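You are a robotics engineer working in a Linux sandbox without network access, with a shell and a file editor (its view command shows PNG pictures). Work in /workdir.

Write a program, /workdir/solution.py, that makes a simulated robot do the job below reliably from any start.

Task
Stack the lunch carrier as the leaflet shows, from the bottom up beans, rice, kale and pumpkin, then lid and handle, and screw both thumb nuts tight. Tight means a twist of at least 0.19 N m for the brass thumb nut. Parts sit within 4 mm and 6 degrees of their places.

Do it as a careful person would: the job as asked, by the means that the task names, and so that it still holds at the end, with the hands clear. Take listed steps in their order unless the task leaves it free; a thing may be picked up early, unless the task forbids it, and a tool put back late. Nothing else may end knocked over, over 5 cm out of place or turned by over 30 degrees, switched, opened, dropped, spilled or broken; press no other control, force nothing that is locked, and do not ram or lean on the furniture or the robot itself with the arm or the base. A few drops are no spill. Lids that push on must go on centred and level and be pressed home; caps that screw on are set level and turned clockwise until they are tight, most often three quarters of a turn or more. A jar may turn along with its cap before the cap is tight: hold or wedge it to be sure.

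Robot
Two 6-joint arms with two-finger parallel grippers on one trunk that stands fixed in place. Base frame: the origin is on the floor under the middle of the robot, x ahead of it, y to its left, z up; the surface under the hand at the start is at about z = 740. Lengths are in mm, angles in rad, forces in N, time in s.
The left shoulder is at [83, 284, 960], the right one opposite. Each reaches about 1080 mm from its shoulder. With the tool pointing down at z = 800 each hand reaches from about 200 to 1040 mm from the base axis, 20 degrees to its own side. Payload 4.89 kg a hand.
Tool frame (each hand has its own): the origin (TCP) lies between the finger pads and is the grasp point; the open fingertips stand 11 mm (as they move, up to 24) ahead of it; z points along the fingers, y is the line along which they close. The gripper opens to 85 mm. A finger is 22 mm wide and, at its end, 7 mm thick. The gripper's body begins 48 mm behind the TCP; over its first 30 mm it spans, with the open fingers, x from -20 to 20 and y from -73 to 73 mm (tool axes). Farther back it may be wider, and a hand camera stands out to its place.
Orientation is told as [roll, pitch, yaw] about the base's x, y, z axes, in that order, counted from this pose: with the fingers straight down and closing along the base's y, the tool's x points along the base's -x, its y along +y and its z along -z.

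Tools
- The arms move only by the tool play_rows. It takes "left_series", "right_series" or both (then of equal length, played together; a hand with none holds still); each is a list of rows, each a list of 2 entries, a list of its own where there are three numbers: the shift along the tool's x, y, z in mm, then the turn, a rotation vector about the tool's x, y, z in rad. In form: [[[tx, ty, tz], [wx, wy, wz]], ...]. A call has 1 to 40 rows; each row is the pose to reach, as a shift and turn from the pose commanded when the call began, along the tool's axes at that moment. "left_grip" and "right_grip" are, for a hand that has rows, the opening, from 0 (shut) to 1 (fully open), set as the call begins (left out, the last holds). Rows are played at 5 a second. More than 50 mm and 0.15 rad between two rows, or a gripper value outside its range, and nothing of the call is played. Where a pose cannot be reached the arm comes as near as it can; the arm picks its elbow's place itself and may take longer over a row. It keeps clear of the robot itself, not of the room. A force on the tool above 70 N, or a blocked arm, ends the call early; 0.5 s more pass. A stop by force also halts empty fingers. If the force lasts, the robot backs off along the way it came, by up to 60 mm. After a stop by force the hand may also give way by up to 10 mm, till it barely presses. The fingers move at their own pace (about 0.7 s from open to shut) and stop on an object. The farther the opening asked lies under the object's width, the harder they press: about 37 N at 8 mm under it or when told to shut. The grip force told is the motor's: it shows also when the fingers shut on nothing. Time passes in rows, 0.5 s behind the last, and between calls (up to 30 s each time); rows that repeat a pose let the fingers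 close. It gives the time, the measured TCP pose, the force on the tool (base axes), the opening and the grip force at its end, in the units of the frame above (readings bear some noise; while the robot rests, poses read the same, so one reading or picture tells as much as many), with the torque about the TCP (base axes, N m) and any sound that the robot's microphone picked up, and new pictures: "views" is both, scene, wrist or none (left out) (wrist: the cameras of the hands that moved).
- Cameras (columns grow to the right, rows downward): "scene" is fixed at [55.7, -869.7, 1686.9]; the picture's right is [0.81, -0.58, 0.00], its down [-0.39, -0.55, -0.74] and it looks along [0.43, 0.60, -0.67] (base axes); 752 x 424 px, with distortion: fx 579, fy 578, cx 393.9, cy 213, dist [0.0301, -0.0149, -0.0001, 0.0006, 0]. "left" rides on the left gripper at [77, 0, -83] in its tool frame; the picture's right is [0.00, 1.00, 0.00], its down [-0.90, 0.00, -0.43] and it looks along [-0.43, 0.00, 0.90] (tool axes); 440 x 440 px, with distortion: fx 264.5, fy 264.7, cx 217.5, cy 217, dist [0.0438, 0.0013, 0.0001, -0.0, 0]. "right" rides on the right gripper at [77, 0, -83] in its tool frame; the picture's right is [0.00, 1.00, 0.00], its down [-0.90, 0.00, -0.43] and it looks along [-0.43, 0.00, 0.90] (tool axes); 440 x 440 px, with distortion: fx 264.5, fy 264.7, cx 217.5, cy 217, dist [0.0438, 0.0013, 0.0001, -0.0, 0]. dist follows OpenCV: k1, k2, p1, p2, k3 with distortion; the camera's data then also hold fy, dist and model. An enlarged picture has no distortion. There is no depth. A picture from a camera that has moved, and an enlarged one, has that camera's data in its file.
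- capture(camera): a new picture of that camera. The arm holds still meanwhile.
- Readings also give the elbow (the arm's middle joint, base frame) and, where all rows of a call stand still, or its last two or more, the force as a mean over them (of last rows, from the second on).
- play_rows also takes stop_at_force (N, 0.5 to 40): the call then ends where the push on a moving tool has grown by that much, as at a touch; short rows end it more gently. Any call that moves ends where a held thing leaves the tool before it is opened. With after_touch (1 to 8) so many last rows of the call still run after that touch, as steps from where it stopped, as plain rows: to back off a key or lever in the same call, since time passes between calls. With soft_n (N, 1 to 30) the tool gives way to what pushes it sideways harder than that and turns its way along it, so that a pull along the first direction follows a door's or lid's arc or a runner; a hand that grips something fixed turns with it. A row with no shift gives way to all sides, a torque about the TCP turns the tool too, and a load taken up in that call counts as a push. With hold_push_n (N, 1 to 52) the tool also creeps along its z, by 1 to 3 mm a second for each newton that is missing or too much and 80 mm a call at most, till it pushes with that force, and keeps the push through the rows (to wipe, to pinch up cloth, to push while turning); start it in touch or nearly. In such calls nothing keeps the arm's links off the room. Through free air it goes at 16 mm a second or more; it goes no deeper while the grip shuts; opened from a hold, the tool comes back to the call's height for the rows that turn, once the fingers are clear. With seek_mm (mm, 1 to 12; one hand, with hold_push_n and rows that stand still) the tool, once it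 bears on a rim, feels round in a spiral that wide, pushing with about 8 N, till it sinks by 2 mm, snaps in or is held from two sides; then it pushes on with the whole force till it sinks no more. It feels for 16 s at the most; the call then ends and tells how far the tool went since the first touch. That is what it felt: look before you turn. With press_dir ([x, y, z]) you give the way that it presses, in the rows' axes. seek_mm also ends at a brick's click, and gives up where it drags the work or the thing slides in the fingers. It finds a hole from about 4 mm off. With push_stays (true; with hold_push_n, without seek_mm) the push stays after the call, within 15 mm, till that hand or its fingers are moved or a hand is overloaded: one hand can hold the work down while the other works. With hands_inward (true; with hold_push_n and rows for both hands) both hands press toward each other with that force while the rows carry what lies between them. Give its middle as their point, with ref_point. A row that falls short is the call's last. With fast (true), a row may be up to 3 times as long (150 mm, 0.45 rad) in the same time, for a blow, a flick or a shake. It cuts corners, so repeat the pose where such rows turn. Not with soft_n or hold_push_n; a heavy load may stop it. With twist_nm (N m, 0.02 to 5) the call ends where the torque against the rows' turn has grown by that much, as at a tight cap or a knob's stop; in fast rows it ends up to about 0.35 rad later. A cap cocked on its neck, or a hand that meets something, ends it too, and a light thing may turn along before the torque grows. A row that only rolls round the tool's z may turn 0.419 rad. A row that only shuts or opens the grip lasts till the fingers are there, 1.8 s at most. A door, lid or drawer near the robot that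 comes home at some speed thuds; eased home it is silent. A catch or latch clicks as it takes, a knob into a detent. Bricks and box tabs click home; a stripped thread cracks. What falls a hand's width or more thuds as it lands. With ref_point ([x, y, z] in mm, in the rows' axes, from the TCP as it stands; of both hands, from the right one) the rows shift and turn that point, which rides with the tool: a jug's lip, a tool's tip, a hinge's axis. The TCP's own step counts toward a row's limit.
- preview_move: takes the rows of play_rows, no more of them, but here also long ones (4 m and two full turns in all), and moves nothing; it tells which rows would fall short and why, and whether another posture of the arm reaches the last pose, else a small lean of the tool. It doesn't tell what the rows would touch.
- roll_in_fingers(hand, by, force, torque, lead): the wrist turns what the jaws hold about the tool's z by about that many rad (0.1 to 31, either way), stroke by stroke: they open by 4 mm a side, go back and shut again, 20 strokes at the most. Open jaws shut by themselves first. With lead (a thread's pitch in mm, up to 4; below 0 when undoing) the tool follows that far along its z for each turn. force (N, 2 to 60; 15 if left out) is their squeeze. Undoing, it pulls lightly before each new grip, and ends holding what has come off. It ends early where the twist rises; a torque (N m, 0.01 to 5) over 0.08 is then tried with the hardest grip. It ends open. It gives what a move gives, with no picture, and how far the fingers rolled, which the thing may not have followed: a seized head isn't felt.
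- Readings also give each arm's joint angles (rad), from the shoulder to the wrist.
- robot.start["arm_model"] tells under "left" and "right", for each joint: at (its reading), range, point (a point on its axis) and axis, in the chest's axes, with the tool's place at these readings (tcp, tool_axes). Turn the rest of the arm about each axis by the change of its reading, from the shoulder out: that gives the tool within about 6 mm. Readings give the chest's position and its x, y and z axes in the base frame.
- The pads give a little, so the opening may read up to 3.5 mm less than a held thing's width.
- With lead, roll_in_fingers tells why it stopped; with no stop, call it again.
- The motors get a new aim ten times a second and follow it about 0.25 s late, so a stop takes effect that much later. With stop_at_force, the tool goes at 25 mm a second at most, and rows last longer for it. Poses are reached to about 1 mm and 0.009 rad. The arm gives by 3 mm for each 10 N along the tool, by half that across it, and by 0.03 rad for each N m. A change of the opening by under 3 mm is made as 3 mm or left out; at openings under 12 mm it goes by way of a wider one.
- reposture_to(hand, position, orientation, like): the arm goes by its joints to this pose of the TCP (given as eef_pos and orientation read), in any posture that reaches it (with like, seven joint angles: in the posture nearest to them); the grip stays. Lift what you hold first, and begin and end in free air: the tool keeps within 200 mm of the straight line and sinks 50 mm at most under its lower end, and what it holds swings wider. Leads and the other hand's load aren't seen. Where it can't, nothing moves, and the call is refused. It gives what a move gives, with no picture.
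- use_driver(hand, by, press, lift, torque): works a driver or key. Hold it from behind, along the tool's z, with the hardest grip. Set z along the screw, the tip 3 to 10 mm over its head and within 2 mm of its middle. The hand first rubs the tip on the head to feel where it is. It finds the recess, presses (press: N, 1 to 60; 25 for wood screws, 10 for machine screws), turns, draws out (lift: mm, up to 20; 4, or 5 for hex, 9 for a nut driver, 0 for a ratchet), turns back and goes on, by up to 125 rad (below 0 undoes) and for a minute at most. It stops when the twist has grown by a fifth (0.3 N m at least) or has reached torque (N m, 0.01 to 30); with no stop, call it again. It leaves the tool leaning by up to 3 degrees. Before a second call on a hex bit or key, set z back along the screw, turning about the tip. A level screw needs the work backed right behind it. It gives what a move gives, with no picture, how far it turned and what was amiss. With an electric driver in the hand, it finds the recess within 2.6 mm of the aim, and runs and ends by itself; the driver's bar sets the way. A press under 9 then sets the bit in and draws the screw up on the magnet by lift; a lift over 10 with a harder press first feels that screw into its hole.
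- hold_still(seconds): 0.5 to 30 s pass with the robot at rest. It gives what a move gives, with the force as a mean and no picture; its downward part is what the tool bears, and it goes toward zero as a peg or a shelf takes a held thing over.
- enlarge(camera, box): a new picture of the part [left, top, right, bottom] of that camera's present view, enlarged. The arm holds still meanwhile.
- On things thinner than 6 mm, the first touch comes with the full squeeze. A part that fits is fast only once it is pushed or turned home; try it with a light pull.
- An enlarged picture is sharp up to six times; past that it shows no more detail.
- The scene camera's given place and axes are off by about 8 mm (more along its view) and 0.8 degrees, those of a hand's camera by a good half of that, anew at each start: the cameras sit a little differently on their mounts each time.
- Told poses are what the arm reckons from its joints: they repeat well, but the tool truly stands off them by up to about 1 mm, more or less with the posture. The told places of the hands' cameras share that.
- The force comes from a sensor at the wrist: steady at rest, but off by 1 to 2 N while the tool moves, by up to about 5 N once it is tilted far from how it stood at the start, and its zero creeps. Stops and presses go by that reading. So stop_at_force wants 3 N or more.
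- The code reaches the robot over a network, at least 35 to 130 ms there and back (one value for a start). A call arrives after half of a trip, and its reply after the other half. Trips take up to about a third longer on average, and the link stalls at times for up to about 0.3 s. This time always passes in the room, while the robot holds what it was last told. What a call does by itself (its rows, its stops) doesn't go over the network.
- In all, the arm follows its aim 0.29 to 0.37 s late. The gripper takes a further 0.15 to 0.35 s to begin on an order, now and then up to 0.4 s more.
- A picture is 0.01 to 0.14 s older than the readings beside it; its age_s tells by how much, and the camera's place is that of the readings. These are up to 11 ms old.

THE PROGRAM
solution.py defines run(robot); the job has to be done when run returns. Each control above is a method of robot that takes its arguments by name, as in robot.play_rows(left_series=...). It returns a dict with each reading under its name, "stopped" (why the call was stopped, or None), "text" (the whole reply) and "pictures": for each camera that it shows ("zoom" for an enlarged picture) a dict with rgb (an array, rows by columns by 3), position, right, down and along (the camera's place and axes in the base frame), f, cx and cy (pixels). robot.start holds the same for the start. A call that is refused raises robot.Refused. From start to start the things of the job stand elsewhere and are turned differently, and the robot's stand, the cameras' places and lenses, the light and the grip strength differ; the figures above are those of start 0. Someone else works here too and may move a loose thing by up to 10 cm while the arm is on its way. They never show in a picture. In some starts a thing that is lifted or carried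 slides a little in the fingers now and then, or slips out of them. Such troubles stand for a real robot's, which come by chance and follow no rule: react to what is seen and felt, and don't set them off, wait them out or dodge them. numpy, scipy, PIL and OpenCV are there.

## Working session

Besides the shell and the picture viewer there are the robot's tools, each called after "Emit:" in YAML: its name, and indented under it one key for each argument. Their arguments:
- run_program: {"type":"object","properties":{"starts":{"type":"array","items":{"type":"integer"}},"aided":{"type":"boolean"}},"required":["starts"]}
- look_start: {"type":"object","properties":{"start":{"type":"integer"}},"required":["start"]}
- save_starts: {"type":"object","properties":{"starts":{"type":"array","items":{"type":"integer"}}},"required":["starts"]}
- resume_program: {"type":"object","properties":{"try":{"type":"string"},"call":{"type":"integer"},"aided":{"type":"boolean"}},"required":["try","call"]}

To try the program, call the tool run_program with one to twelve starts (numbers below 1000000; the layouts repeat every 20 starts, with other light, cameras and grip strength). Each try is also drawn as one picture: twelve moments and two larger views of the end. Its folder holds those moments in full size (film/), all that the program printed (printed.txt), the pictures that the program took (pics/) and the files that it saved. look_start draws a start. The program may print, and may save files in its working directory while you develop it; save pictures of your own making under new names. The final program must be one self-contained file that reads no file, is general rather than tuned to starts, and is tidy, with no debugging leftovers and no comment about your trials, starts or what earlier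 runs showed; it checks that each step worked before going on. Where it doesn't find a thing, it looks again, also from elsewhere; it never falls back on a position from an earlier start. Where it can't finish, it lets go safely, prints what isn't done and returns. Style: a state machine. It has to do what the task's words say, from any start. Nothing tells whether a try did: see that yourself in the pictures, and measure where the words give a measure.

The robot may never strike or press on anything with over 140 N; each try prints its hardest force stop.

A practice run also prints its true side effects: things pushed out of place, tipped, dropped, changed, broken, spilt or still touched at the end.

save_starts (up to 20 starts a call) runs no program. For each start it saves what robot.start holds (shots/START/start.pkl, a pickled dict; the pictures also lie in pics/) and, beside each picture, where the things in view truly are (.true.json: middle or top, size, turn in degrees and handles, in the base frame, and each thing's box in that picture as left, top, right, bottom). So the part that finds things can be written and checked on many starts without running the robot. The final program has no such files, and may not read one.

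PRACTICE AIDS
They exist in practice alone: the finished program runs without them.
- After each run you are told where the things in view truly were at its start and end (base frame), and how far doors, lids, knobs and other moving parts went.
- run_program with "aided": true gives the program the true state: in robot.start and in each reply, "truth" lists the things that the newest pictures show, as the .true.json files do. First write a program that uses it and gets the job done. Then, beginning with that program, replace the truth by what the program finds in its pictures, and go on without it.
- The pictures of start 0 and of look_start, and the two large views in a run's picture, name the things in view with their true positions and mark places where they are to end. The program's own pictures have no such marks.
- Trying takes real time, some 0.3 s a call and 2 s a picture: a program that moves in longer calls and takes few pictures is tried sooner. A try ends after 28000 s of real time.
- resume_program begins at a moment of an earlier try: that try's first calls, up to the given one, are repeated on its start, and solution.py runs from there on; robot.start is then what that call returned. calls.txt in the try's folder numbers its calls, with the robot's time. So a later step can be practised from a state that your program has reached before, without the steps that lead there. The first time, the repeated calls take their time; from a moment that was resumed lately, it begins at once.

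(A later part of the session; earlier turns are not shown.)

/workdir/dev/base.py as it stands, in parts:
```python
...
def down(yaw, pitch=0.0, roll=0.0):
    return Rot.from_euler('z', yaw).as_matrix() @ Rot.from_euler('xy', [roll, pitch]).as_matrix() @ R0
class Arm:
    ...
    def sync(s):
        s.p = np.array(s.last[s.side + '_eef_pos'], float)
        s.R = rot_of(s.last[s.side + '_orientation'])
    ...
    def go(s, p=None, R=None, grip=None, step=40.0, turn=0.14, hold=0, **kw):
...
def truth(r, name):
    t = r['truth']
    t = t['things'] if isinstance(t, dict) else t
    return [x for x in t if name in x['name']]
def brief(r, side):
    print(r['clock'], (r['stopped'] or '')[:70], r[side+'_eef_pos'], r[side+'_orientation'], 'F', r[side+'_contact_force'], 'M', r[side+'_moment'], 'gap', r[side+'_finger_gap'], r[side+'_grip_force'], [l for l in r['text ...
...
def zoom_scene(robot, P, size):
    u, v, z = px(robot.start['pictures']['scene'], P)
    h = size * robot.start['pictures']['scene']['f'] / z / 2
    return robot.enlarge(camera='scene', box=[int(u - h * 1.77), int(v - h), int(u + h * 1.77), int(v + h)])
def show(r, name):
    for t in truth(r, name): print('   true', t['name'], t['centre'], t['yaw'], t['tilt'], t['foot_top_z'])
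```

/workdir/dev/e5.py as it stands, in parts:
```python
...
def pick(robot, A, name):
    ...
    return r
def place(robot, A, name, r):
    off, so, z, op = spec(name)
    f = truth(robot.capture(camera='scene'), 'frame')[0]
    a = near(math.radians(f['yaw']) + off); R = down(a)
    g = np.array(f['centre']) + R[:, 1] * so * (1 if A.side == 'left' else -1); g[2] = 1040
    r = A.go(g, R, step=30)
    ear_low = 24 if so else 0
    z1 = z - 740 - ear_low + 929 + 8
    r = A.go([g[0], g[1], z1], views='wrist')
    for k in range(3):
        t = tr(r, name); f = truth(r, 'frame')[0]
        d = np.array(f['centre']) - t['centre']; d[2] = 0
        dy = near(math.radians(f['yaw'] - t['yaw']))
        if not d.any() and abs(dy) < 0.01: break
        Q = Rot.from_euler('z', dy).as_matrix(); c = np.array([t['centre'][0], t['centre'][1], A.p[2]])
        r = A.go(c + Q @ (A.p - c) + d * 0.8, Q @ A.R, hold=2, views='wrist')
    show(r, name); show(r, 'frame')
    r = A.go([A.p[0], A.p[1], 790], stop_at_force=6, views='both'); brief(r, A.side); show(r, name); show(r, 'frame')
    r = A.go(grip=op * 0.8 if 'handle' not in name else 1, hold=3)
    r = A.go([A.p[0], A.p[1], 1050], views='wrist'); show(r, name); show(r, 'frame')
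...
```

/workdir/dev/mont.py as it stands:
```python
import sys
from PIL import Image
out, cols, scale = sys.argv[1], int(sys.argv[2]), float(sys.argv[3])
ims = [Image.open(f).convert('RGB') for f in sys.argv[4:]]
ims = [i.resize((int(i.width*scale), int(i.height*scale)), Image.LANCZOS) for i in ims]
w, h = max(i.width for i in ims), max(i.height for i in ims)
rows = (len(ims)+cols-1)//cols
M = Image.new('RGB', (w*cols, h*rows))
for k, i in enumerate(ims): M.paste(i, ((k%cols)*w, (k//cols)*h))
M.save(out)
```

Emit:
resume_program:
  try: "007_start5"
  call: 137
  aided: true

```text
start 5: the program ran to its end; ended at 290 s after 40 calls; force stops 0; side effects: carrier handle is still touched; carrier nut0 is still touched; picture: runs/008_start5/film.png
truly, at the start (base frame, mm): lunch carrier frame middle [612.0, -63.0, 834.0], turned 7.0 degrees; blue bean tin middle [797.0, -357.0, 761.0], turned 115.0 degrees; red rice tin middle [567.0, 120.0, 761.0], turned 170.0 degrees; yellow kale tin middle [516.0, -224.0, 761.0], turned -13.0 degrees; green pumpkin tin middle [811.0, 152.0, 761.0], turned -71.0 degrees; lunch carrier lid middle [812.0, -143.0, 758.0], turned -108.0 degrees; lunch carrier handle middle [742.0, -561.0, 774.0], turned -144.0 degrees; brass thumb nut middle [729.0, 340.0, 748.0], turned -26.0 degrees; brass thumb nut middle [863.0, 277.0, 748.0], turned -142.0 degrees; lunch carrier leaflet middle [1028.0, -105.0, 873.0], turned -85.0 degrees
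truly, at the end (base frame, mm): lunch carrier frame middle [615.0, -62.0, 834.0], turned 6.0 degrees; blue bean tin middle [616.0, -62.0, 773.0], turned -175.0 degrees; red rice tin middle [615.0, -62.0, 809.0], turned -175.0 degrees; yellow kale tin middle [616.0, -61.0, 845.0], turned 5.0 degrees; green pumpkin tin middle [617.0, -62.0, 881.0], turned 5.0 degrees; lunch carrier lid middle [617.0, -61.0, 914.0], turned -174.0 degrees; lunch carrier handle middle [617.0, -61.0, 944.0], turned -174.0 degrees; brass thumb nut middle [684.0, -55.0, 930.0], turned -37.0 degrees; lunch carrier leaflet middle [1028.0, -105.0, 873.0], turned -85.0 degrees
05, 0.002, 1.018] F [-0.1, -0.6, -0.3] M [0.09, -0.02, 0.0] gap 35.5 0.1 []
   true brass thumb nut [681.0, -55.0, 931.0] 85.0 0 [923.0, 940.0]
   true brass thumb nut [863.0, 277.0, 748.0] -142.0 0 [740.0, 757.0]
252.9  [679.8, -52.8, 947.3] [0.0, 0.0, -0.775] F [4.8, 5.1, 5.0] M [0.1, -0.15, 0.05] gap 25.5 39.2 []
   true brass thumb nut [682.0, -55.0, 931.0] -19.0 0 [923.0, 940.0]
   true brass thumb nut [863.0, 277.0, 748.0] -142.0 0 [740.0, 757.0]
258.3  [678.1, -55.1, 944.0] [0.002, 0.005, 1.016] F [0.6, -0.4, -0.2] M [0.09, 0.0, 0.0] gap 35.1 0.0 []
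   true brass thumb nut [682.0, -55.0, 931.0] -19.0 0 [923.0, 940.0]
   true brass thumb nut [863.0, 277.0, 748.0] -142.0 0 [740.0, 757.0]
261.8  [680.6, -53.8, 944.0] [0.0, -0.002, -0.785] F [6.0, 2.4, 4.5] M [0.07, -0.05, 0.05] gap 25.2 38.9 []
   true brass thumb nut [683.0, -56.0, 931.0] -121.0 0 [922.0, 939.0]
   true brass thumb nut [863.0, 277.0, 748.0] -142.0 0 [740.0, 757.0]
267.1  [678.3, -54.4, 941.4] [0.005, 0.007, 1.019] F [1.2, -0.1, -0.3] M [0.06, 0.01, -0.01] gap 35.5 0.1 []
   true brass thumb nut [683.0, -56.0, 931.0] -121.0 0 [922.0, 939.0]
   true brass thumb nut [863.0, 277.0, 748.0] -142.0 0 [740.0, 757.0]
270.7  [681.1, -53.5, 941.6] [0.0, 0.0, -0.77] F [8.0, 1.0, 2.8] M [-0.14, -0.11, 0.08] gap 25.5 38.6 []
   true brass thumb nut [684.0, -56.0, 931.0] 129.0 0 [922.0, 939.0]
   true brass thumb nut [863.0, 277.0, 748.0] -142.0 0 [740.0, 757.0]
276.0  [679.0, -54.1, 940.3] [0.007, 0.007, 1.014] F [1.9, 1.1, 3.7] M [0.02, 0.11, -0.07] gap 35.9 0.1 []
   true brass thumb nut [684.0, -56.0, 931.0] 128.0 0 [922.0, 939.0]
   true brass thumb nut [863.0, 277.0, 748.0] -142.0 0 [740.0, 757.0]
280.5  [681.5, -53.5, 941.3] [-0.007, 0.0, -0.775] F [7.0, 3.2, 6.2] M [-0.01, -0.05, 0.17] gap 25.2 39.0 []
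   true brass thumb nut [684.0, -56.0, 930.0] 29.0 0 [922.0, 939.0]
   true brass thumb nut [863.0, 277.0, 748.0] -142.0 0 [740.0, 757.0]
285.8  [679.2, -53.9, 940.4] [0.007, 0.002, 1.009] F [1.2, 2.4, 4.3] M [0.06, 0.06, -0.12] gap 36.3 1.7 []
   true brass thumb nut [684.0, -56.0, 930.0] 35.0 0 [922.0, 939.0]
   true brass thumb nut [863.0, 277.0, 748.0] -142.0 0 [740.0, 757.0]
289.5 stopped in row 6 (left hand): the torque grew by the amount asked; the [681.2, -53.9, 941.4] [-0.005, 0.002, -0.344] F [0.6, 0.3, 0.4] M [0.0, -0.07, -0.06] gap 25.2 39.1 []
   true brass thumb nut [684.0, -55.0, 930.0] -37.0 0 [922.0, 939.0]
   true brass thumb nut [863.0, 277.0, 748.0] -142.0 0 [740.0, 757.0]
```

```bash
cd /workdir && grep -v "863.0, 277" runs/008_start5/printed.txt | cut -c1-250 | head -16; P=runs/008_start5/pics; python3 dev/mont.py v/a.png 3 0.75 $(ls $P/*_zoom.png | tail -3) $(ls $P/*_left.png | tail -20 | sed -n '2p;4p;20p')
```

```text
   true brass thumb nut [681.0, -55.0, 939.0] -19.0 1 [930.0, 948.0]
   true brass thumb nut [681.0, -55.0, 939.0] -19.0 1 [930.0, 948.0]
223.0 stopped in row 3 (left hand): the force on the tool changed by as much [678.4, -54.5, 961.5] [0.0, -0.005, 0.119] F [-0.2, -0.1, -1.2] M [0.02, -0.04, 0.0] gap 25.9 38.4 []
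   true brass thumb nut [681.0, -55.0, 936.0] -18.0 2 [927.0, 945.0]
224.5  [678.3, -54.4, 957.8] [0.002, -0.005, 0.119] F [-4.7, 1.9, 8.9] M [0.23, 0.04, 0.01] gap 25.9 38.4 []
   true brass thumb nut [680.0, -54.0, 932.0] -18.0 0 [924.0, 941.0]
225.8  [679.3, -53.3, 957.7] [0.0, 0.002, -0.775] F [0.8, 5.1, 5.1] M [0.26, -0.16, 0.03] gap 25.9 38.8 []
   true brass thumb nut [681.0, -55.0, 932.0] -69.0 0 [923.0, 941.0]
231.4  [678.5, -55.3, 954.5] [0.0, 0.005, 1.025] F [-0.4, -0.5, -0.3] M [0.07, -0.06, 0.01] gap 35.5 0.0 []
   true brass thumb nut [681.0, -55.0, 932.0] -69.0 0 [924.0, 941.0]
234.9  [679.9, -53.2, 954.6] [0.002, 0.002, -0.771] F [0.6, 5.2, 4.7] M [0.1, 0.04, 0.03] gap 25.5 38.7 []
   true brass thumb nut [681.0, -55.0, 932.0] -173.0 0 [923.0, 940.0]
240.3  [678.5, -55.0, 951.0] [-0.004, 0.002, 1.016] F [-0.1, -0.4, -0.5] M [0.06, -0.04, 0.0] gap 35.5 0.0 []
   true brass thumb nut [681.0, -55.0, 932.0] -173.0 0 [923.0, 940.0]
244.0  [679.9, -52.9, 950.9] [0.0, -0.005, -0.778] F [1.2, 5.7, 7.0] M [0.13, -0.04, 0.06] gap 25.5 38.8 []
   true brass thumb nut [681.0, -55.0, 931.0] 85.0 0 [923.0, 940.0]
```

View /workdir/v/a.png

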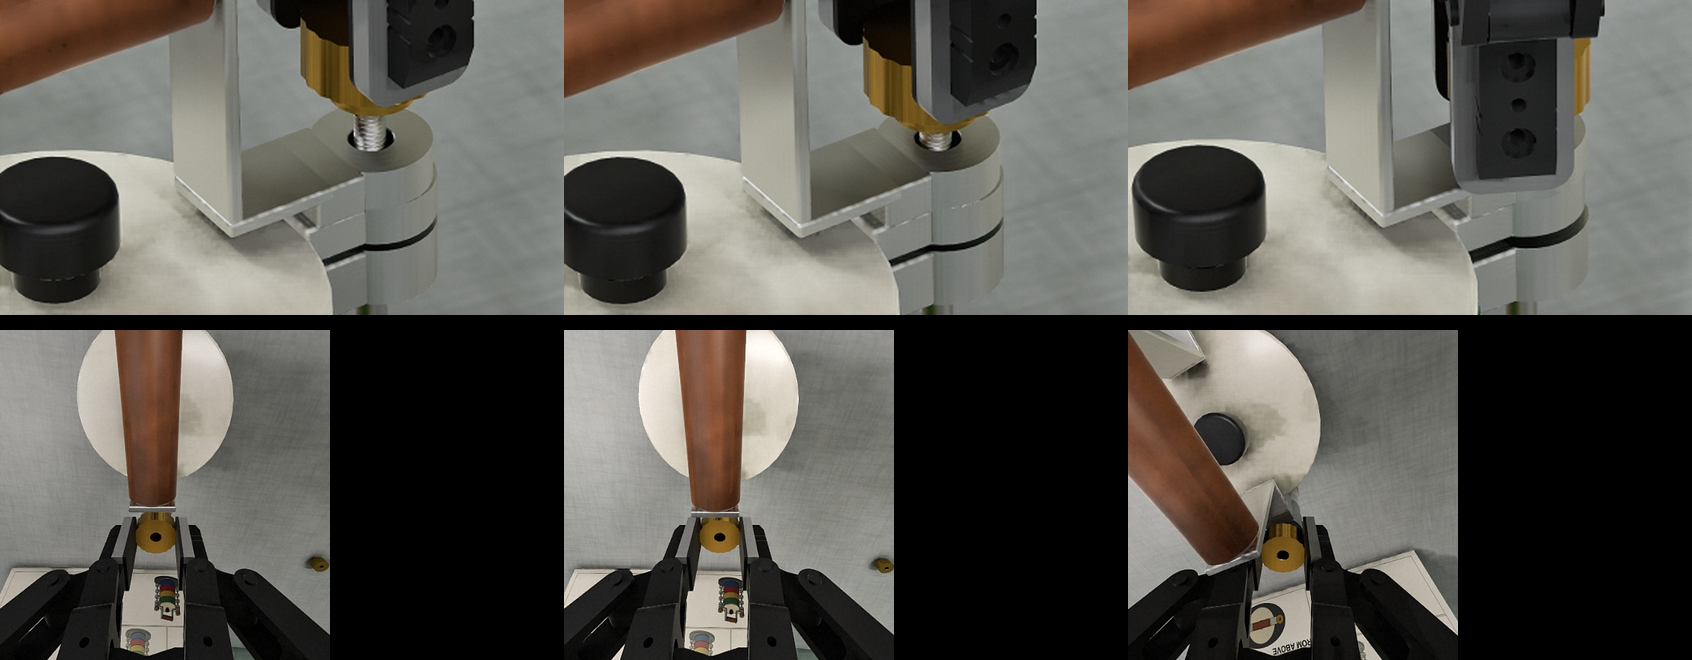

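```bash
cd /workdir && sed -n 136,150p runs/008_start5/calls.txt | tr '\n' ';'; cat >> dev/base.py <<'EOF'
def settle(A, p, R, n=3, **kw):
    for k in range(n):
        A.sync()
        if np.linalg.norm(A.p - p) < 0.3: break
        r = A.go(p, R, **kw)
    A.sync()
EOF
cat > dev/e7.py <<'EOF'
def run(robot):
    A = Arm(robot, 'left')
    r = robot.capture(camera='scene'); robot.start['pictures'].update(r['pictures'])
    rod = np.array([680.5, -54.6, 929]); a = math.radians(7)
    A.go(grip=0.42, hold=2)
    settle(A, np.array([680.5, -54.6, 949.5]), down(a)); brief(A.last, 'left')
    r = A.go(views='wrist'); show(r, 'nut')
    for by in (1.0, 3.0, 31, 31):
        r = robot.roll_in_fingers(hand='left', by=by, force=15, torque=0.25, lead=1.0); brief(r, 'left'); print(r['text'].split('\n')[0])
        r = robot.capture(camera='left'); show(r, 'nut'); show(r, 'frame')
        zoom_scene(robot, rod, 60)
EOF
cat dev/base.py dev/e7.py > solution.py
```

```text
136 210.1 s enlarge;137 212.6 s play_rows;138 212.7 s capture;139 213.6 s play_rows;140 217.1 s play_rows;141 219.2 s play_rows;142 220.5 s play_rows;143 221.8 s play_rows;144 223.0 s play_rows;145 223.1 s enlarge;146 224.5 s play_rows;147 224.6 s enlarge;148 225.8 s play_rows;149 228.1 s play_rows;150 231.4 s play_rows;
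```

Emit:
resume_program:
  try: "008_start5"
  call: 148
  aided: true

```text
start 5: the program ran to its end; ended at 241 s after 18 calls; force stops 0; side effects: none; picture: runs/009_start5/film.png
truly, at the start (base frame, mm): lunch carrier frame middle [612.0, -63.0, 834.0], turned 7.0 degrees; blue bean tin middle [797.0, -357.0, 761.0], turned 115.0 degrees; red rice tin middle [567.0, 120.0, 761.0], turned 170.0 degrees; yellow kale tin middle [516.0, -224.0, 761.0], turned -13.0 degrees; green pumpkin tin middle [811.0, 152.0, 761.0], turned -71.0 degrees; lunch carrier lid middle [812.0, -143.0, 758.0], turned -108.0 degrees; lunch carrier handle middle [742.0, -561.0, 774.0], turned -144.0 degrees; brass thumb nut middle [729.0, 340.0, 748.0], turned -26.0 degrees; brass thumb nut middle [863.0, 277.0, 748.0], turned -142.0 degrees; lunch carrier leaflet middle [1028.0, -105.0, 873.0], turned -85.0 degrees
truly, at the end (base frame, mm): lunch carrier frame middle [621.0, -71.0, 834.0], turned -3.0 degrees; blue bean tin middle [621.0, -72.0, 773.0], turned 176.0 degrees; red rice tin middle [620.0, -72.0, 809.0], turned 176.0 degrees; yellow kale tin middle [620.0, -72.0, 845.0], turned -3.0 degrees; green pumpkin tin middle [621.0, -72.0, 881.0], turned -3.0 degrees; lunch carrier lid middle [621.0, -72.0, 914.0], turned 177.0 degrees; lunch carrier handle middle [620.0, -72.0, 944.0], turned 177.0 degrees; brass thumb nut middle [863.0, 277.0, 748.0], turned -142.0 degrees; lunch carrier leaflet middle [1028.0, -105.0, 873.0], turned -85.0 degrees
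230.5  [680.7, -54.6, 950.6] [-0.005, -0.005, 0.122] F [-1.9, -0.1, 5.4] M [-0.08, -0.07, -0.01] gap 36.3 0.3 []
   true brass thumb nut [863.0, 277.0, 748.0] -142.0 0 [740.0, 757.0]
234.1 the jaws are shut, and hold nothing [679.9, -54.6, 949.8] [0.0, 0.002, 0.122] F [-0.2, -0.7, -0.6] M [0.11, -0.03, 0.0] gap 0.0 28.2 ['fingers rolled: 0.0', 'strokes: 0', 'stopped: the jaws are shut, and hold nothing']
clock: 234.1
   true brass thumb nut [863.0, 277.0, 748.0] -142.0 0 [740.0, 757.0]
   true lunch carrier frame [621.0, -71.0, 834.0] -3.0 0 [740.0, 929.0]
236.4 the jaws are shut, and hold nothing [679.9, -54.6, 949.7] [0.0, 0.002, 0.122] F [-0.2, -0.6, -0.3] M [0.1, -0.04, 0.0] gap 0.0 27.8 ['fingers rolled: 0.0', 'strokes: 0', 'stopped: the jaws are shut, and hold nothing']
clock: 236.4
   true brass thumb nut [863.0, 277.0, 748.0] -142.0 0 [740.0, 757.0]
   true lunch carrier frame [621.0, -71.0, 834.0] -3.0 0 [740.0, 929.0]
238.7 the jaws are shut, and hold nothing [679.9, -54.6, 949.7] [0.0, 0.002, 0.122] F [0.0, -0.7, -0.4] M [0.11, 0.0, 0.0] gap 0.0 28.3 ['fingers rolled: 0.0', 'strokes: 0', 'stopped: the jaws are shut, and hold nothing']
clock: 238.7
   true brass thumb nut [863.0, 277.0, 748.0] -142.0 0 [740.0, 757.0]
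   true lunch carrier frame [621.0, -71.0, 834.0] -3.0 0 [740.0, 929.0]
240.9 the jaws are shut, and hold nothing [679.9, -54.6, 949.7] [0.0, 0.002, 0.122] F [0.0, -0.6, -0.5] M [0.1, -0.01, 0.01] gap 0.0 28.2 ['fingers rolled: 0.0', 'strokes: 0', 'stopped: the jaws are shut, and hold nothing']
clock: 240.9
   true brass thumb nut [863.0, 277.0, 748.0] -142.0 0 [740.0, 757.0]
   true lunch carrier frame [621.0, -71.0, 834.0] -3.0 0 [740.0, 929.0]
```

```bash
cd /workdir && P=runs/009_start5/pics; ls $P/*.png | tail -12 | tr '\n' ' '; tail -19 runs/009_start5/calls.txt | tr '\n' ';';  python3 dev/mont.py v/a.png 3 0.75 $(ls $P/*_scene.png | tail -1) $(ls $P/*_zoom.png | tail -4 | head -1) $(ls $P/*_left.png | tail -6 | head -3)
```

```text
runs/009_start5/pics/179_left.png runs/009_start5/pics/180_scene.png runs/009_start5/pics/185_left.png runs/009_start5/pics/187_left.png runs/009_start5/pics/188_zoom.png runs/009_start5/pics/190_left.png runs/009_start5/pics/191_zoom.png runs/009_start5/pics/194_left.png runs/009_start5/pics/195_zoom.png runs/009_start5/pics/197_left.png runs/009_start5/pics/198_zoom.png 148 224.8 s play_rows;149 224.8 s capture;150 226.7 s play_rows;151 228.8 s play_rows;152 229.6 s play_rows;153 230.5 s play_rows;154 231.4 s play_rows;155 234.1 s roll_in_fingers;156 234.2 s capture;157 234.2 s enlarge;158 236.4 s roll_in_fingers;159 236.4 s capture;160 236.5 s enlarge;161 238.7 s roll_in_fingers;162 238.7 s capture;163 238.8 s enlarge;164 240.9 s roll_in_fingers;165 241.0 s capture;166 241.0 s enlarge;
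```

View /workdir/v/a.png

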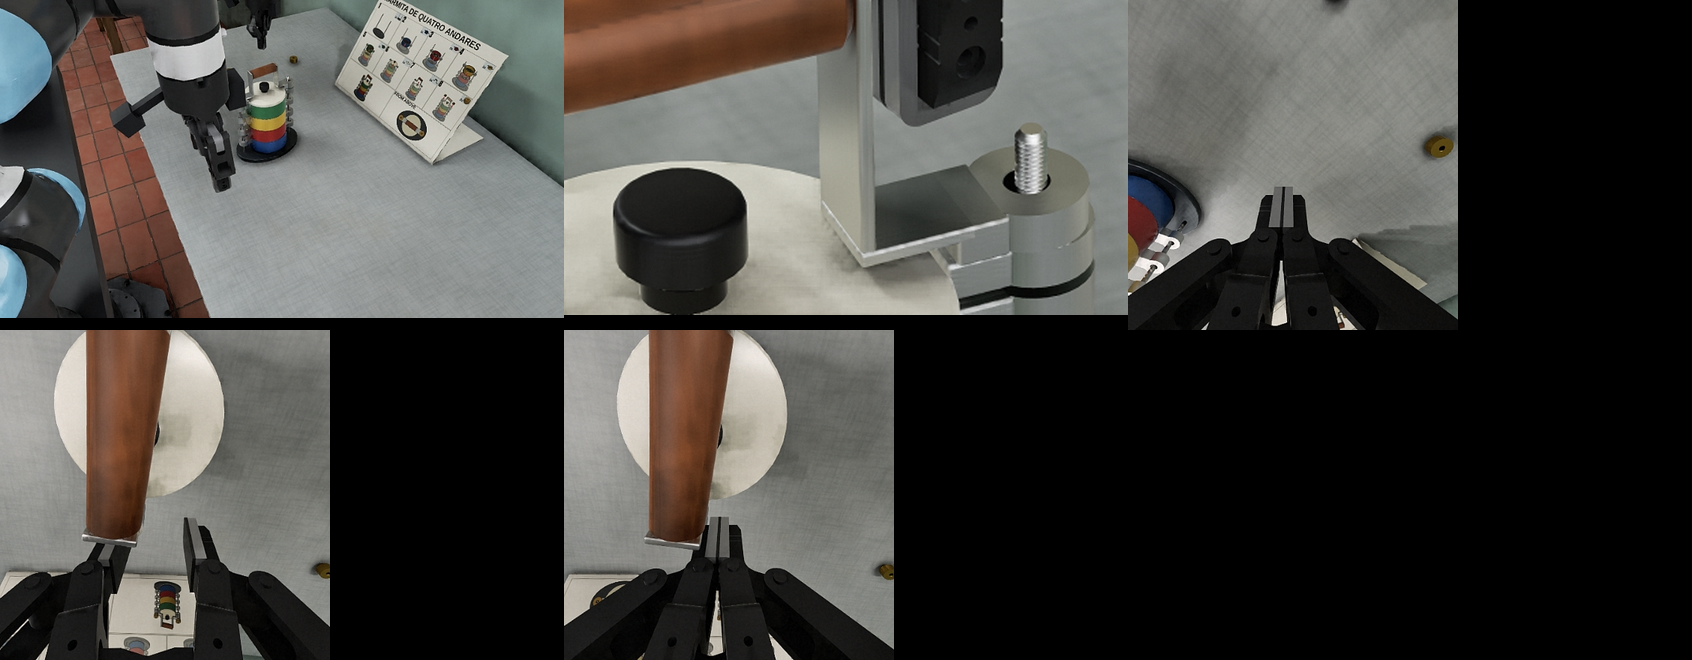

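```bash
cd /workdir
cat > dev/e7.py <<'EOF'
def run(robot):
    A = Arm(robot, 'left')
    r = robot.capture(camera='scene'); robot.start['pictures'].update(r['pictures']); brief(r, 'left')
    if r['left_finger_gap'] < 20: return
    rod = np.array([680.5, -54.6, 929]); a = math.radians(7)
    A.go([A.p[0], A.p[1], 1060])
    R = down(a)
    r = A.go([rod[0] - 2, rod[1], 1060], R)
    r = A.go([rod[0] - 2, rod[1], 965], views='wrist')
    for k in range(2):
        t = [t for t in truth(r, 'nut') if t['centre'][2] > 800][0]
        d = rod - t['centre']; d[2] = 0
        r = A.go(A.p + d * 0.8, hold=2, views='wrist')
    r = A.go(A.p - [0, 0, 30], step=3, stop_at_force=4, views='wrist'); brief(r, 'left')
    r = A.go(hold=3, hold_push_n=6, views='wrist'); brief(r, 'left'); A.sync()
    A.go(grip=0.42, hold=2)
    settle(A, np.array([680.5, -54.6, 949.5]), down(a)); brief(A.last, 'left')
    r = A.go(views='wrist'); show(r, 'nut')
    for by in (1.0, 3.0, 31, 31):
        r = robot.roll_in_fingers(hand='left', by=by, force=15, torque=0.25, lead=1.0); brief(r, 'left')
        r = robot.capture(camera='left'); show(r, 'nut'); show(r, 'frame')
        zoom_scene(robot, rod, 60)
EOF
cat dev/base.py dev/e7.py > solution.py
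```

```text
(no output)
```

Emit:
resume_program:
  try: "007_start5"
  call: 137
  aided: true

```text
start 5: the program crashed; ended at 213 s after 1 calls; force stops 0; side effects: carrier nut0 is still touched; picture: runs/010_start5/film.png
truly, at the start (base frame, mm): lunch carrier frame middle [612.0, -63.0, 834.0], turned 7.0 degrees; blue bean tin middle [797.0, -357.0, 761.0], turned 115.0 degrees; red rice tin middle [567.0, 120.0, 761.0], turned 170.0 degrees; yellow kale tin middle [516.0, -224.0, 761.0], turned -13.0 degrees; green pumpkin tin middle [811.0, 152.0, 761.0], turned -71.0 degrees; lunch carrier lid middle [812.0, -143.0, 758.0], turned -108.0 degrees; lunch carrier handle middle [742.0, -561.0, 774.0], turned -144.0 degrees; brass thumb nut middle [729.0, 340.0, 748.0], turned -26.0 degrees; brass thumb nut middle [863.0, 277.0, 748.0], turned -142.0 degrees; lunch carrier leaflet middle [1028.0, -105.0, 873.0], turned -85.0 degrees
truly, at the end (base frame, mm): lunch carrier frame middle [612.0, -63.0, 834.0], turned 7.0 degrees; blue bean tin middle [612.0, -64.0, 773.0], turned -173.0 degrees; red rice tin middle [612.0, -63.0, 809.0], turned -173.0 degrees; yellow kale tin middle [612.0, -63.0, 845.0], turned 7.0 degrees; green pumpkin tin middle [612.0, -63.0, 881.0], turned 7.0 degrees; lunch carrier lid middle [612.0, -63.0, 914.0], turned -173.0 degrees; lunch carrier handle middle [611.0, -63.0, 944.0], turned -173.0 degrees; brass thumb nut middle [728.0, 340.0, 1013.0], turned -25.0 degrees; brass thumb nut middle [863.0, 277.0, 748.0], turned -142.0 degrees
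Traceback (most recent call last):
  File "solution.py", line 72, in run
    r = robot.capture(camera='scene'); robot.start['pictures'].update(r['pictures']); brief(r, 'left')
                                                                                      ~~~~~^^^^^^^^^^^
  File "solution.py", line 53, in brief
    print(r['clock'], (r['stopped'] or '')[:70], r[side+'_eef_pos'], r[side+'_orientation'], 'F', r[side+'_contact_force'], 'M', r[side+'_moment'], 'gap', r[side+'_finger_gap'], r[side+'_grip_force'], [l for l in r['text'].split('\n') if not l.startswith(('left','right','chest','clock','stopped in'))])
          ~^^^^^^^^^
KeyError: 'clock'
```

```bash
cd /workdir && sed -i "s/robot.start\['pictures'\].update(r\['pictures'\]); brief(r, 'left')/robot.start['pictures'].update(r['pictures']); print(r['text'], r.keys()); r = robot.start/" dev/e7.py && cat dev/base.py dev/e7.py > solution.py
```

```text
(no output)
```

Emit:
resume_program:
  try: "007_start5"
  call: 137
  aided: true

```text
start 5: the program ran to its end; ended at 276 s after 25 calls; force stops 0; side effects: carrier handle is still touched; picture: runs/011_start5/film.png
truly, at the start (base frame, mm): lunch carrier frame middle [612.0, -63.0, 834.0], turned 7.0 degrees; blue bean tin middle [797.0, -357.0, 761.0], turned 115.0 degrees; red rice tin middle [567.0, 120.0, 761.0], turned 170.0 degrees; yellow kale tin middle [516.0, -224.0, 761.0], turned -13.0 degrees; green pumpkin tin middle [811.0, 152.0, 761.0], turned -71.0 degrees; lunch carrier lid middle [812.0, -143.0, 758.0], turned -108.0 degrees; lunch carrier handle middle [742.0, -561.0, 774.0], turned -144.0 degrees; brass thumb nut middle [729.0, 340.0, 748.0], turned -26.0 degrees; brass thumb nut middle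 [863.0, 277.0, 748.0], turned -142.0 degrees; lunch carrier leaflet middle [1028.0, -105.0, 873.0], turned -85.0 degrees
truly, at the end (base frame, mm): lunch carrier frame middle [613.0, -19.0, 834.0], turned -29.0 degrees; blue bean tin middle [613.0, -20.0, 773.0], turned 151.0 degrees; red rice tin middle [612.0, -19.0, 809.0], turned 151.0 degrees; yellow kale tin middle [613.0, -19.0, 845.0], turned -30.0 degrees; green pumpkin tin middle [613.0, -20.0, 881.0], turned -30.0 degrees; lunch carrier lid middle [612.0, -20.0, 914.0], turned 150.0 degrees; lunch carrier handle middle [615.0, -15.0, 946.0], turned 151.0 degrees; brass thumb nut middle [673.0, -53.0, 932.0], turned -133.0 degrees; brass thumb nut middle [863.0, 277.0, 748.0], turned -142.0 degrees; lunch carrier leaflet middle [1028.0, -105.0, 873.0], turned -85.0 degrees
taken dict_keys(['stopped', 'text', 'taken', 'truth', 'pictures'])
223.2 stopped in row 5 (left hand): the force on the tool changed by as much [678.1, -54.1, 958.1] [-0.001, 0.002, 0.124] F [-0.1, -0.1, -0.3] M [0.05, -0.02, 0.0] gap 25.9 39.0 []
224.7  [678.1, -54.2, 958.1] [-0.001, 0.0, 0.124] F [-0.6, 0.4, 5.8] M [0.09, 0.05, 0.0] gap 25.9 39.1 []
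229.3  [680.0, -55.1, 948.7] [0.005, -0.005, 0.115] F [-0.3, -0.2, 0.0] M [0.04, -0.05, 0.0] gap 35.5 0.2 []
   true brass thumb nut [680.0, -54.0, 932.0] -18.0 0 [924.0, 941.0]
   true brass thumb nut [863.0, 277.0, 748.0] -142.0 0 [740.0, 757.0]
237.0  [680.8, -54.6, 948.6] [0.003, 0.002, -0.885] F [-0.2, -0.6, -0.7] M [0.09, -0.03, 0.0] gap 38.5 0.0 ['fingers rolled: 0.995', 'strokes: 1']
   true brass thumb nut [681.0, -55.0, 932.0] -75.0 0 [923.0, 940.0]
   true brass thumb nut [863.0, 277.0, 748.0] -142.0 0 [740.0, 757.0]
   true lunch carrier frame [612.0, -63.0, 834.0] 7.0 0 [740.0, 929.0]
250.6 the twist at the wrist rose to the torque asked for [678.5, -54.5, 948.5] [-0.009, 0.019, -1.437] F [-0.6, -0.6, -0.3] M [0.08, -0.09, -0.01] gap 38.5 0.0 ['fingers rolled: 0.419', 'strokes: 2', 'stopped: the twist at the wrist rose to the torque asked for']
   true brass thumb nut [678.0, -55.0, 932.0] -108.0 0 [923.0, 940.0]
   true brass thumb nut [863.0, 277.0, 748.0] -142.0 0 [740.0, 757.0]
   true lunch carrier frame [609.0, -52.0, 834.0] -3.0 0 [740.0, 929.0]
263.1 the twist at the wrist rose to the torque asked for [676.4, -54.2, 948.7] [-0.014, 0.033, -1.582] F [-0.3, -0.6, -0.3] M [0.09, -0.04, 0.0] gap 38.5 0.1 ['fingers rolled: 0.122', 'strokes: 2', 'stopped: the twist at the wrist rose to the torque asked for']
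   true brass thumb nut [675.0, -55.0, 932.0] -116.0 0 [923.0, 940.0]
   true brass thumb nut [863.0, 277.0, 748.0] -142.0 0 [740.0, 757.0]
   true lunch carrier frame [607.0, -39.0, 834.0] -13.0 0 [740.0, 929.0]
275.8 the twist at the wrist rose to the torque asked for [673.6, -54.6, 948.8] [-0.024, 0.042, -1.859] F [-0.3, -0.5, -0.9] M [0.08, -0.05, 0.0] gap 38.5 0.1 ['fingers rolled: 0.122', 'strokes: 2', 'stopped: the twist at the wrist rose to the torque asked for']
   true brass thumb nut [673.0, -53.0, 932.0] -133.0 0 [923.0, 940.0]
   true brass thumb nut [863.0, 277.0, 748.0] -142.0 0 [740.0, 757.0]
   true lunch carrier frame [613.0, -19.0, 834.0] -29.0 0 [740.0, 929.0]
```

```bash
cd /workdir
python3 - <<'EOF'
s=open('/workdir/dev/e7.py').read()
i=s.index("    for by in (1.0")
s=s[:i]+'''    z = 950.5
    def to(yaw, dz=0, **kw):
        w = Rot.from_matrix(A.R.T @ down(yaw)).as_rotvec()[2]
        n = max(1, int(math.ceil(abs(w) / kw.pop('turn', 0.4))))
        rows = [[[0, 0, dz * (i + 1) / n], [0, 0, w * (i + 1) / n]] for i in range(n)] 
        r = robot.play_rows(left_series=rows, **kw); A.last = r; A.sync(); return r
    tight = False
    for k in range(30):
        to(a + 0.9)
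        settle(A, np.array([680.6, -54.7, z]), down(a + 0.9), n=1)
        r = A.go(grip=0); m0 = r['left_moment'][2]
        r = to(a - 0.9, dz=0.29, twist_nm=0.12, views='wrist'); z -= 0.29
        t = [t for t in truth(r, 'nut') if t['centre'][2] > 800][0]
        print(k, r['clock'], r['left_eef_pos'], r['left_orientation'][2], r['left_contact_force'], m0, r['left_moment'][2], t['centre'], t['yaw'], t['foot_top_z'], r['stopped'])
        if r['stopped']: tight = True; break
        A.go(grip=0.42)
    zoom_scene(robot, rod, 60)
    for k in range(14):
        r = robot.play_rows(left_series=[[[0, 0, 0], [0, 0, 0.06]]] * 3, views='wrist')
        t = [t for t in truth(r, 'nut') if t['centre'][2] > 800][0]
        print(k, r['left_orientation'][2], r['left_contact_force'], r['left_moment'][2], t['yaw'], t['foot_top_z'], truth(r, 'frame')[0]['yaw'], r['stopped'], [l for l in r['text'].split('\\n') if 'sound' in l])
        if r['left_orientation'][2] < a - 1.0: break
'''
open('/workdir/dev/e8.py','w').write(s)
EOF
cat dev/base.py dev/e8.py > solution.py
```

```text
(no output)
```

Emit:
resume_program:
  try: "007_start5"
  call: 137
  aided: true

```text
start 5: the program ran to its end; ended at 409 s after 139 calls; force stops 0; side effects: carrier nut0 is still touched; carrier handle is still touched; picture: runs/012_start5/film.png
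truly, at the start (base frame, mm): lunch carrier frame middle [612.0, -63.0, 834.0], turned 7.0 degrees; blue bean tin middle [797.0, -357.0, 761.0], turned 115.0 degrees; red rice tin middle [567.0, 120.0, 761.0], turned 170.0 degrees; yellow kale tin middle [516.0, -224.0, 761.0], turned -13.0 degrees; green pumpkin tin middle [811.0, 152.0, 761.0], turned -71.0 degrees; lunch carrier lid middle [812.0, -143.0, 758.0], turned -108.0 degrees; lunch carrier handle middle [742.0, -561.0, 774.0], turned -144.0 degrees; brass thumb nut middle [729.0, 340.0, 748.0], turned -26.0 degrees; brass thumb nut middle [863.0, 277.0, 748.0], turned -142.0 degrees; lunch carrier leaflet middle [1028.0, -105.0, 873.0], turned -85.0 degrees
truly, at the end (base frame, mm): lunch carrier frame middle [612.0, -63.0, 836.0], turned 2.0 degrees; blue bean tin middle [612.0, -65.0, 774.0], turned -178.0 degrees; red rice tin middle [611.0, -63.0, 810.0], turned -178.0 degrees; yellow kale tin middle [612.0, -62.0, 846.0], turned 2.0 degrees; green pumpkin tin middle [612.0, -62.0, 882.0], turned 2.0 degrees; lunch carrier lid middle [612.0, -61.0, 918.0], turned -178.0 degrees; lunch carrier handle middle [615.0, -59.0, 948.0], turned -178.0 degrees; brass thumb nut middle [681.0, -59.0, 926.0], turned 25.0 degrees; lunch carrier leaflet middle [1028.0, -105.0, 873.0], turned -85.0 degrees
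5, 3.3, -0.4] 0.0 0.03 [682.0, -55.0, 930.0] 138.0 [921.0, 938.0] None
9 294.9 [681.7, -54.6, 948.1] -0.78 [4.1, 0.1, 0.0] 0.03 0.03 [682.0, -55.0, 929.0] 34.0 [921.0, 938.0] None
10 302.3 [681.4, -53.9, 947.0] -0.772 [1.2, 2.4, -0.9] 0.0 0.03 [682.0, -55.0, 929.0] -68.0 [920.0, 938.0] None
11 308.1 [680.9, -53.5, 947.0] -0.787 [1.3, 2.4, -0.4] 0.01 0.03 [682.0, -55.0, 929.0] -172.0 [920.0, 937.0] None
12 315.1 [681.3, -53.4, 947.0] -0.778 [1.7, 3.9, 1.9] -0.01 0.03 [682.0, -54.0, 928.0] 86.0 [920.0, 937.0] None
13 323.6 [681.5, -53.4, 947.2] -0.786 [0.0, -0.2, 1.8] 0.0 0.03 [682.0, -54.0, 928.0] -18.0 [920.0, 937.0] None
14 331.1 [680.9, -53.1, 945.7] -0.78 [1.2, 3.4, -0.1] 0.0 0.03 [682.0, -54.0, 928.0] -121.0 [919.0, 936.0] None
15 338.1 [681.5, -54.5, 945.7] -0.78 [1.4, 2.5, -0.4] 0.0 0.03 [682.0, -56.0, 928.0] 135.0 [919.0, 936.0] None
16 344.7 [682.3, -54.1, 945.9] -0.773 [3.4, -0.1, -0.3] 0.01 0.03 [682.0, -54.0, 927.0] 31.0 [919.0, 936.0] None
17 350.7 [681.5, -53.5, 945.4] -0.78 [3.8, 2.2, -0.2] 0.0 0.04 [682.0, -55.0, 927.0] -72.0 [918.0, 936.0] None
18 357.9 [681.5, -53.5, 944.5] -0.777 [4.0, 2.0, -0.4] 0.01 0.04 [683.0, -55.0, 927.0] -178.0 [918.0, 935.0] None
19 365.1 [682.2, -53.6, 945.1] -0.775 [4.2, -1.0, 0.0] 0.01 0.05 [683.0, -54.0, 926.0] 79.0 [918.0, 935.0] None
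20 371.7 [681.9, -53.2, 944.5] -0.777 [3.6, 2.0, -0.3] 0.01 0.04 [683.0, -54.0, 926.0] -25.0 [918.0, 935.0] None
21 379.5 [683.7, -55.4, 944.8] -0.77 [7.3, 1.0, 0.1] -0.03 0.05 [684.0, -56.0, 926.0] -131.0 [918.0, 935.0] None
22 387.5 [682.2, -54.5, 944.5] -0.766 [8.1, 0.5, 1.3] -0.06 0.06 [684.0, -56.0, 926.0] 121.0 [918.0, 935.0] None
23 395.8 [683.0, -54.6, 942.5] -0.326 [1.7, 0.1, -0.2] -0.03 -0.05 [684.0, -56.0, 925.0] 59.0 [917.0, 934.0] stopped in row 5 (left hand): the torque grew by the amount asked; the commanded pose is now the measured one
0 -0.382 [3.9, 0.1, -0.4] 0.08 55.0 [917.0, 934.0] 7.0 None []
1 -0.44 [3.7, -2.1, -0.5] 0.08 52.0 [917.0, 934.0] 7.0 None []
2 -0.501 [4.3, -1.5, -0.3] 0.11 49.0 [917.0, 934.0] 7.0 None []
3 -0.562 [4.0, -1.3, -0.7] 0.12 45.0 [917.0, 934.0] 7.0 None []
4 -0.618 [4.4, -1.1, -0.5] 0.12 42.0 [917.0, 934.0] 7.0 None []
5 -0.684 [4.5, -1.2, -0.8] 0.11 38.0 [917.0, 934.0] 7.0 None []
6 -0.74 [4.2, -0.1, -0.8] 0.12 35.0 [917.0, 934.0] 7.0 None []
7 -0.798 [3.7, -2.6, -0.4] 0.24 32.0 [917.0, 934.0] 6.0 None []
8 -0.855 [-0.1, -4.1, -0.4] 0.33 28.0 [917.0, 935.0] 5.0 None []
9 -0.914 [-3.1, -4.4, -0.1] 0.34 25.0 [917.0, 935.0] 2.0 None []
```

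```bash
cd /workdir && python3 - <<'EOF'
s=open('/workdir/dev/e7.py').read()
i=s.index("    for by in (1.0")
s=s[:i]+'''    z = 952.5
    def stroke(yaw, zz, grip, wait, turn=0.4, tail=0, **kw):
        d = A.R.T @ (np.array([680.6, -54.7, zz]) - A.p)
        w = Rot.from_matrix(A.R.T @ down(yaw)).as_rotvec()
        n = max(1, int(math.ceil(abs(w[2]) / turn)))
        rows = [[[0, 0, 0], [0, 0, 0]]] * wait + [[[0,0,0], [0, 0, w[2] * (i + 1) / n]] for i in range(n)] + [[d.tolist(), w.tolist()]] * tail
        r = robot.play_rows(left_series=rows, left_grip=grip, **kw); A.last = r
        if tail: A.p = A.p + A.R @ d; A.R = down(yaw)
        else: A.R = A.R @ Rot.from_rotvec([0,0,w[2]]).as_matrix()
        if r['stopped']: A.sync()
        return r
    for k in range(50):
        r = stroke(a + 0.6, z, 0.42, 3, tail=1); m0 = r['left_moment'][2]; p0 = r['left_eef_pos']
        r = stroke(a - 0.6, z, 0, 4, views='wrist' if k > 27 or k % 6 == 0 else 'none'); z -= 0.19
        if k > 27 or k % 6 == 0:
            t = [t for t in truth(r, 'nut') if t['centre'][2] > 800][0]; f = truth(r, 'frame')[0]
            print(k, r['clock'], p0, r['left_eef_pos'], r['left_orientation'][2], r['left_contact_force'], m0, r['left_moment'][2], t['centre'], t['yaw'], f['centre'], f['yaw'], r['stopped'], [l for l in r['text'].split('\\n') if 'sound' in l or 'crack' in l])
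            if abs(f['yaw'] - 7) > 15: break
'''
open('/workdir/dev/e8.py','w').write(s)
EOF
cat dev/base.py dev/e8.py > solution.py
```

```text
(no output)
```

Emit:
resume_program:
  try: "007_start5"
  call: 137
  aided: true

```text
start 5: the program ran to its end; ended at 212 s after 1 calls; force stops 0; side effects: none; picture: runs/013_start5/film.png
truly, at the start (base frame, mm): lunch carrier frame middle [612.0, -63.0, 834.0], turned 7.0 degrees; blue bean tin middle [797.0, -357.0, 761.0], turned 115.0 degrees; red rice tin middle [567.0, 120.0, 761.0], turned 170.0 degrees; yellow kale tin middle [516.0, -224.0, 761.0], turned -13.0 degrees; green pumpkin tin middle [811.0, 152.0, 761.0], turned -71.0 degrees; lunch carrier lid middle [812.0, -143.0, 758.0], turned -108.0 degrees; lunch carrier handle middle [742.0, -561.0, 774.0], turned -144.0 degrees; brass thumb nut middle [729.0, 340.0, 748.0], turned -26.0 degrees; brass thumb nut middle [863.0, 277.0, 748.0], turned -142.0 degrees; lunch carrier leaflet middle [1028.0, -105.0, 873.0], turned -85.0 degrees
truly, at the end (base frame, mm): lunch carrier frame middle [612.0, -63.0, 834.0], turned 7.0 degrees; blue bean tin middle [612.0, -64.0, 773.0], turned -173.0 degrees; red rice tin middle [612.0, -63.0, 809.0], turned -173.0 degrees; yellow kale tin middle [612.0, -63.0, 845.0], turned 7.0 degrees; green pumpkin tin middle [612.0, -63.0, 881.0], turned 7.0 degrees; lunch carrier lid middle [612.0, -63.0, 914.0], turned -173.0 degrees; lunch carrier handle middle [611.0, -63.0, 944.0], turned -173.0 degrees; brass thumb nut middle [729.0, 340.0, 748.0], turned 6.0 degrees; brass thumb nut middle [863.0, 277.0, 748.0], turned -142.0 degrees
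taken dict_keys(['stopped', 'text', 'taken', 'truth', 'pictures'])
```

```bash
cd /workdir; cat $(ls -d runs/* | tail -1)/printed.txt | cut -c1-200 | tail -28 | head -16
```

```text
taken dict_keys(['stopped', 'text', 'taken', 'truth', 'pictures'])
```

```bash
cd /workdir && python3 - <<'EOF'
s=open('/workdir/dev/e8.py').read()
s=s.replace("    if r['left_finger_gap'] < 20: return\n","    if r['left_finger_gap'] < 20: pick(robot, A, 'nut')\n")
e5=open('/workdir/dev/e5.py').read()
open('/workdir/dev/e8.py','w').write(e5[:e5.index('def place')]+s)
EOF
cat dev/base.py dev/e8.py > solution.py
```

```text
(no output)
```

Emit:
resume_program:
  try: "007_start5"
  call: 137
  aided: true

```text
start 5: the program ran to its end; ended at 480 s after 113 calls; force stops 0; side effects: carrier nut0 is still touched; picture: runs/014_start5/film.png
truly, at the start (base frame, mm): lunch carrier frame middle [612.0, -63.0, 834.0], turned 7.0 degrees; blue bean tin middle [797.0, -357.0, 761.0], turned 115.0 degrees; red rice tin middle [567.0, 120.0, 761.0], turned 170.0 degrees; yellow kale tin middle [516.0, -224.0, 761.0], turned -13.0 degrees; green pumpkin tin middle [811.0, 152.0, 761.0], turned -71.0 degrees; lunch carrier lid middle [812.0, -143.0, 758.0], turned -108.0 degrees; lunch carrier handle middle [742.0, -561.0, 774.0], turned -144.0 degrees; brass thumb nut middle [729.0, 340.0, 748.0], turned -26.0 degrees; brass thumb nut middle [863.0, 277.0, 748.0], turned -142.0 degrees; lunch carrier leaflet middle [1028.0, -105.0, 873.0], turned -85.0 degrees
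truly, at the end (base frame, mm): lunch carrier frame middle [612.0, -63.0, 834.0], turned 6.0 degrees; blue bean tin middle [612.0, -64.0, 773.0], turned -174.0 degrees; red rice tin middle [611.0, -63.0, 809.0], turned -174.0 degrees; yellow kale tin middle [611.0, -63.0, 845.0], turned 6.0 degrees; green pumpkin tin middle [612.0, -63.0, 881.0], turned 6.0 degrees; lunch carrier lid middle [613.0, -63.0, 917.0], turned -174.0 degrees; lunch carrier handle middle [616.0, -62.0, 948.0], turned -174.0 degrees; brass thumb nut middle [681.0, -56.0, 925.0], turned -103.0 degrees; lunch carrier leaflet middle [1028.0, -105.0, 873.0], turned -85.0 degrees
4] -0.475 [0.0, 0.3, -0.8] -0.01 0.05 [681.0, -55.0, 926.0] 162.0 [612.0, -63.0, 834.0] 7.0 None []
34 403.4 [680.9, -54.6, 945.5] [680.9, -54.5, 945.4] -0.477 [-0.8, -0.1, -0.4] 0.01 0.02 [681.0, -55.0, 925.0] 93.0 [612.0, -63.0, 834.0] 7.0 None []
35 408.4 [680.9, -54.6, 945.4] [681.0, -54.6, 945.4] -0.473 [-0.4, 0.0, -0.5] 0.01 0.19 [681.0, -55.0, 925.0] 25.0 [612.0, -63.0, 834.0] 7.0 None []
36 413.5 [680.9, -54.6, 945.5] [680.9, -54.5, 945.5] -0.466 [-0.6, -0.2, -0.5] 0.0 0.24 [681.0, -55.0, 925.0] -41.0 [612.0, -63.0, 834.0] 7.0 None []
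37 418.5 [681.0, -54.6, 944.8] [680.9, -54.6, 944.8] -0.466 [0.7, -0.8, -0.6] 0.0 0.38 [681.0, -55.0, 925.0] -99.0 [612.0, -63.0, 834.0] 7.0 None []
38 423.4 [680.9, -54.7, 944.9] [680.8, -54.6, 945.1] -0.466 [0.0, 0.0, -0.7] 0.0 0.26 [681.0, -55.0, 925.0] -102.0 [612.0, -63.0, 834.0] 7.0 None []
39 428.5 [680.7, -54.7, 944.4] [680.9, -54.7, 944.4] -0.469 [-0.6, 0.1, -0.5] 0.0 0.24 [681.0, -55.0, 925.0] -102.0 [612.0, -63.0, 834.0] 7.0 None []
40 433.9 [680.7, -54.8, 944.7] [680.7, -54.6, 944.8] -0.47 [-1.9, -0.3, 0.0] 0.0 0.25 [681.0, -55.0, 925.0] -102.0 [612.0, -63.0, 834.0] 7.0 None []
41 438.8 [680.9, -54.7, 943.9] [681.0, -54.8, 944.0] -0.464 [-0.4, -0.3, -0.3] 0.0 0.26 [681.0, -55.0, 925.0] -102.0 [612.0, -63.0, 834.0] 7.0 None []
42 443.8 [681.1, -54.8, 943.9] [681.2, -55.0, 944.1] -0.469 [-0.3, -0.4, -0.1] 0.0 0.26 [681.0, -55.0, 925.0] -103.0 [612.0, -63.0, 834.0] 7.0 None []
43 448.8 [681.1, -55.0, 944.2] [681.1, -55.0, 944.4] -0.468 [-0.6, -0.2, -0.7] 0.0 0.24 [681.0, -55.0, 925.0] -103.0 [612.0, -63.0, 834.0] 7.0 None []
44 453.7 [681.1, -55.0, 943.5] [681.0, -54.9, 943.6] -0.468 [-0.1, -0.3, -0.4] 0.01 0.26 [681.0, -55.0, 925.0] -103.0 [612.0, -63.0, 834.0] 7.0 None []
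45 459.2 [681.1, -55.0, 943.7] [680.9, -54.9, 943.9] -0.466 [-0.3, 0.1, -0.3] 0.0 0.24 [681.0, -55.0, 925.0] -103.0 [612.0, -63.0, 834.0] 7.0 None []
46 464.4 [681.3, -54.4, 943.8] [680.8, -54.9, 943.7] -0.47 [-2.2, 0.5, 0.0] 0.01 0.23 [681.0, -55.0, 925.0] -103.0 [612.0, -63.0, 834.0] 7.0 None []
47 469.3 [681.3, -54.3, 942.5] [680.7, -54.7, 943.3] -0.468 [0.1, -0.8, 0.0] 0.01 0.26 [681.0, -55.0, 925.0] -103.0 [612.0, -63.0, 834.0] 7.0 None []
48 474.6 [680.8, -54.6, 943.2] [681.3, -54.9, 943.1] -0.471 [0.0, -0.3, -0.3] 0.0 0.27 [681.0, -55.0, 925.0] -103.0 [612.0, -63.0, 834.0] 7.0 None []
49 479.8 [681.0, -54.5, 942.7] [681.2, -55.5, 941.4] -0.469 [0.0, -3.4, -0.1] 0.0 0.24 [681.0, -56.0, 925.0] -103.0 [612.0, -63.0, 834.0] 6.0 None []
```

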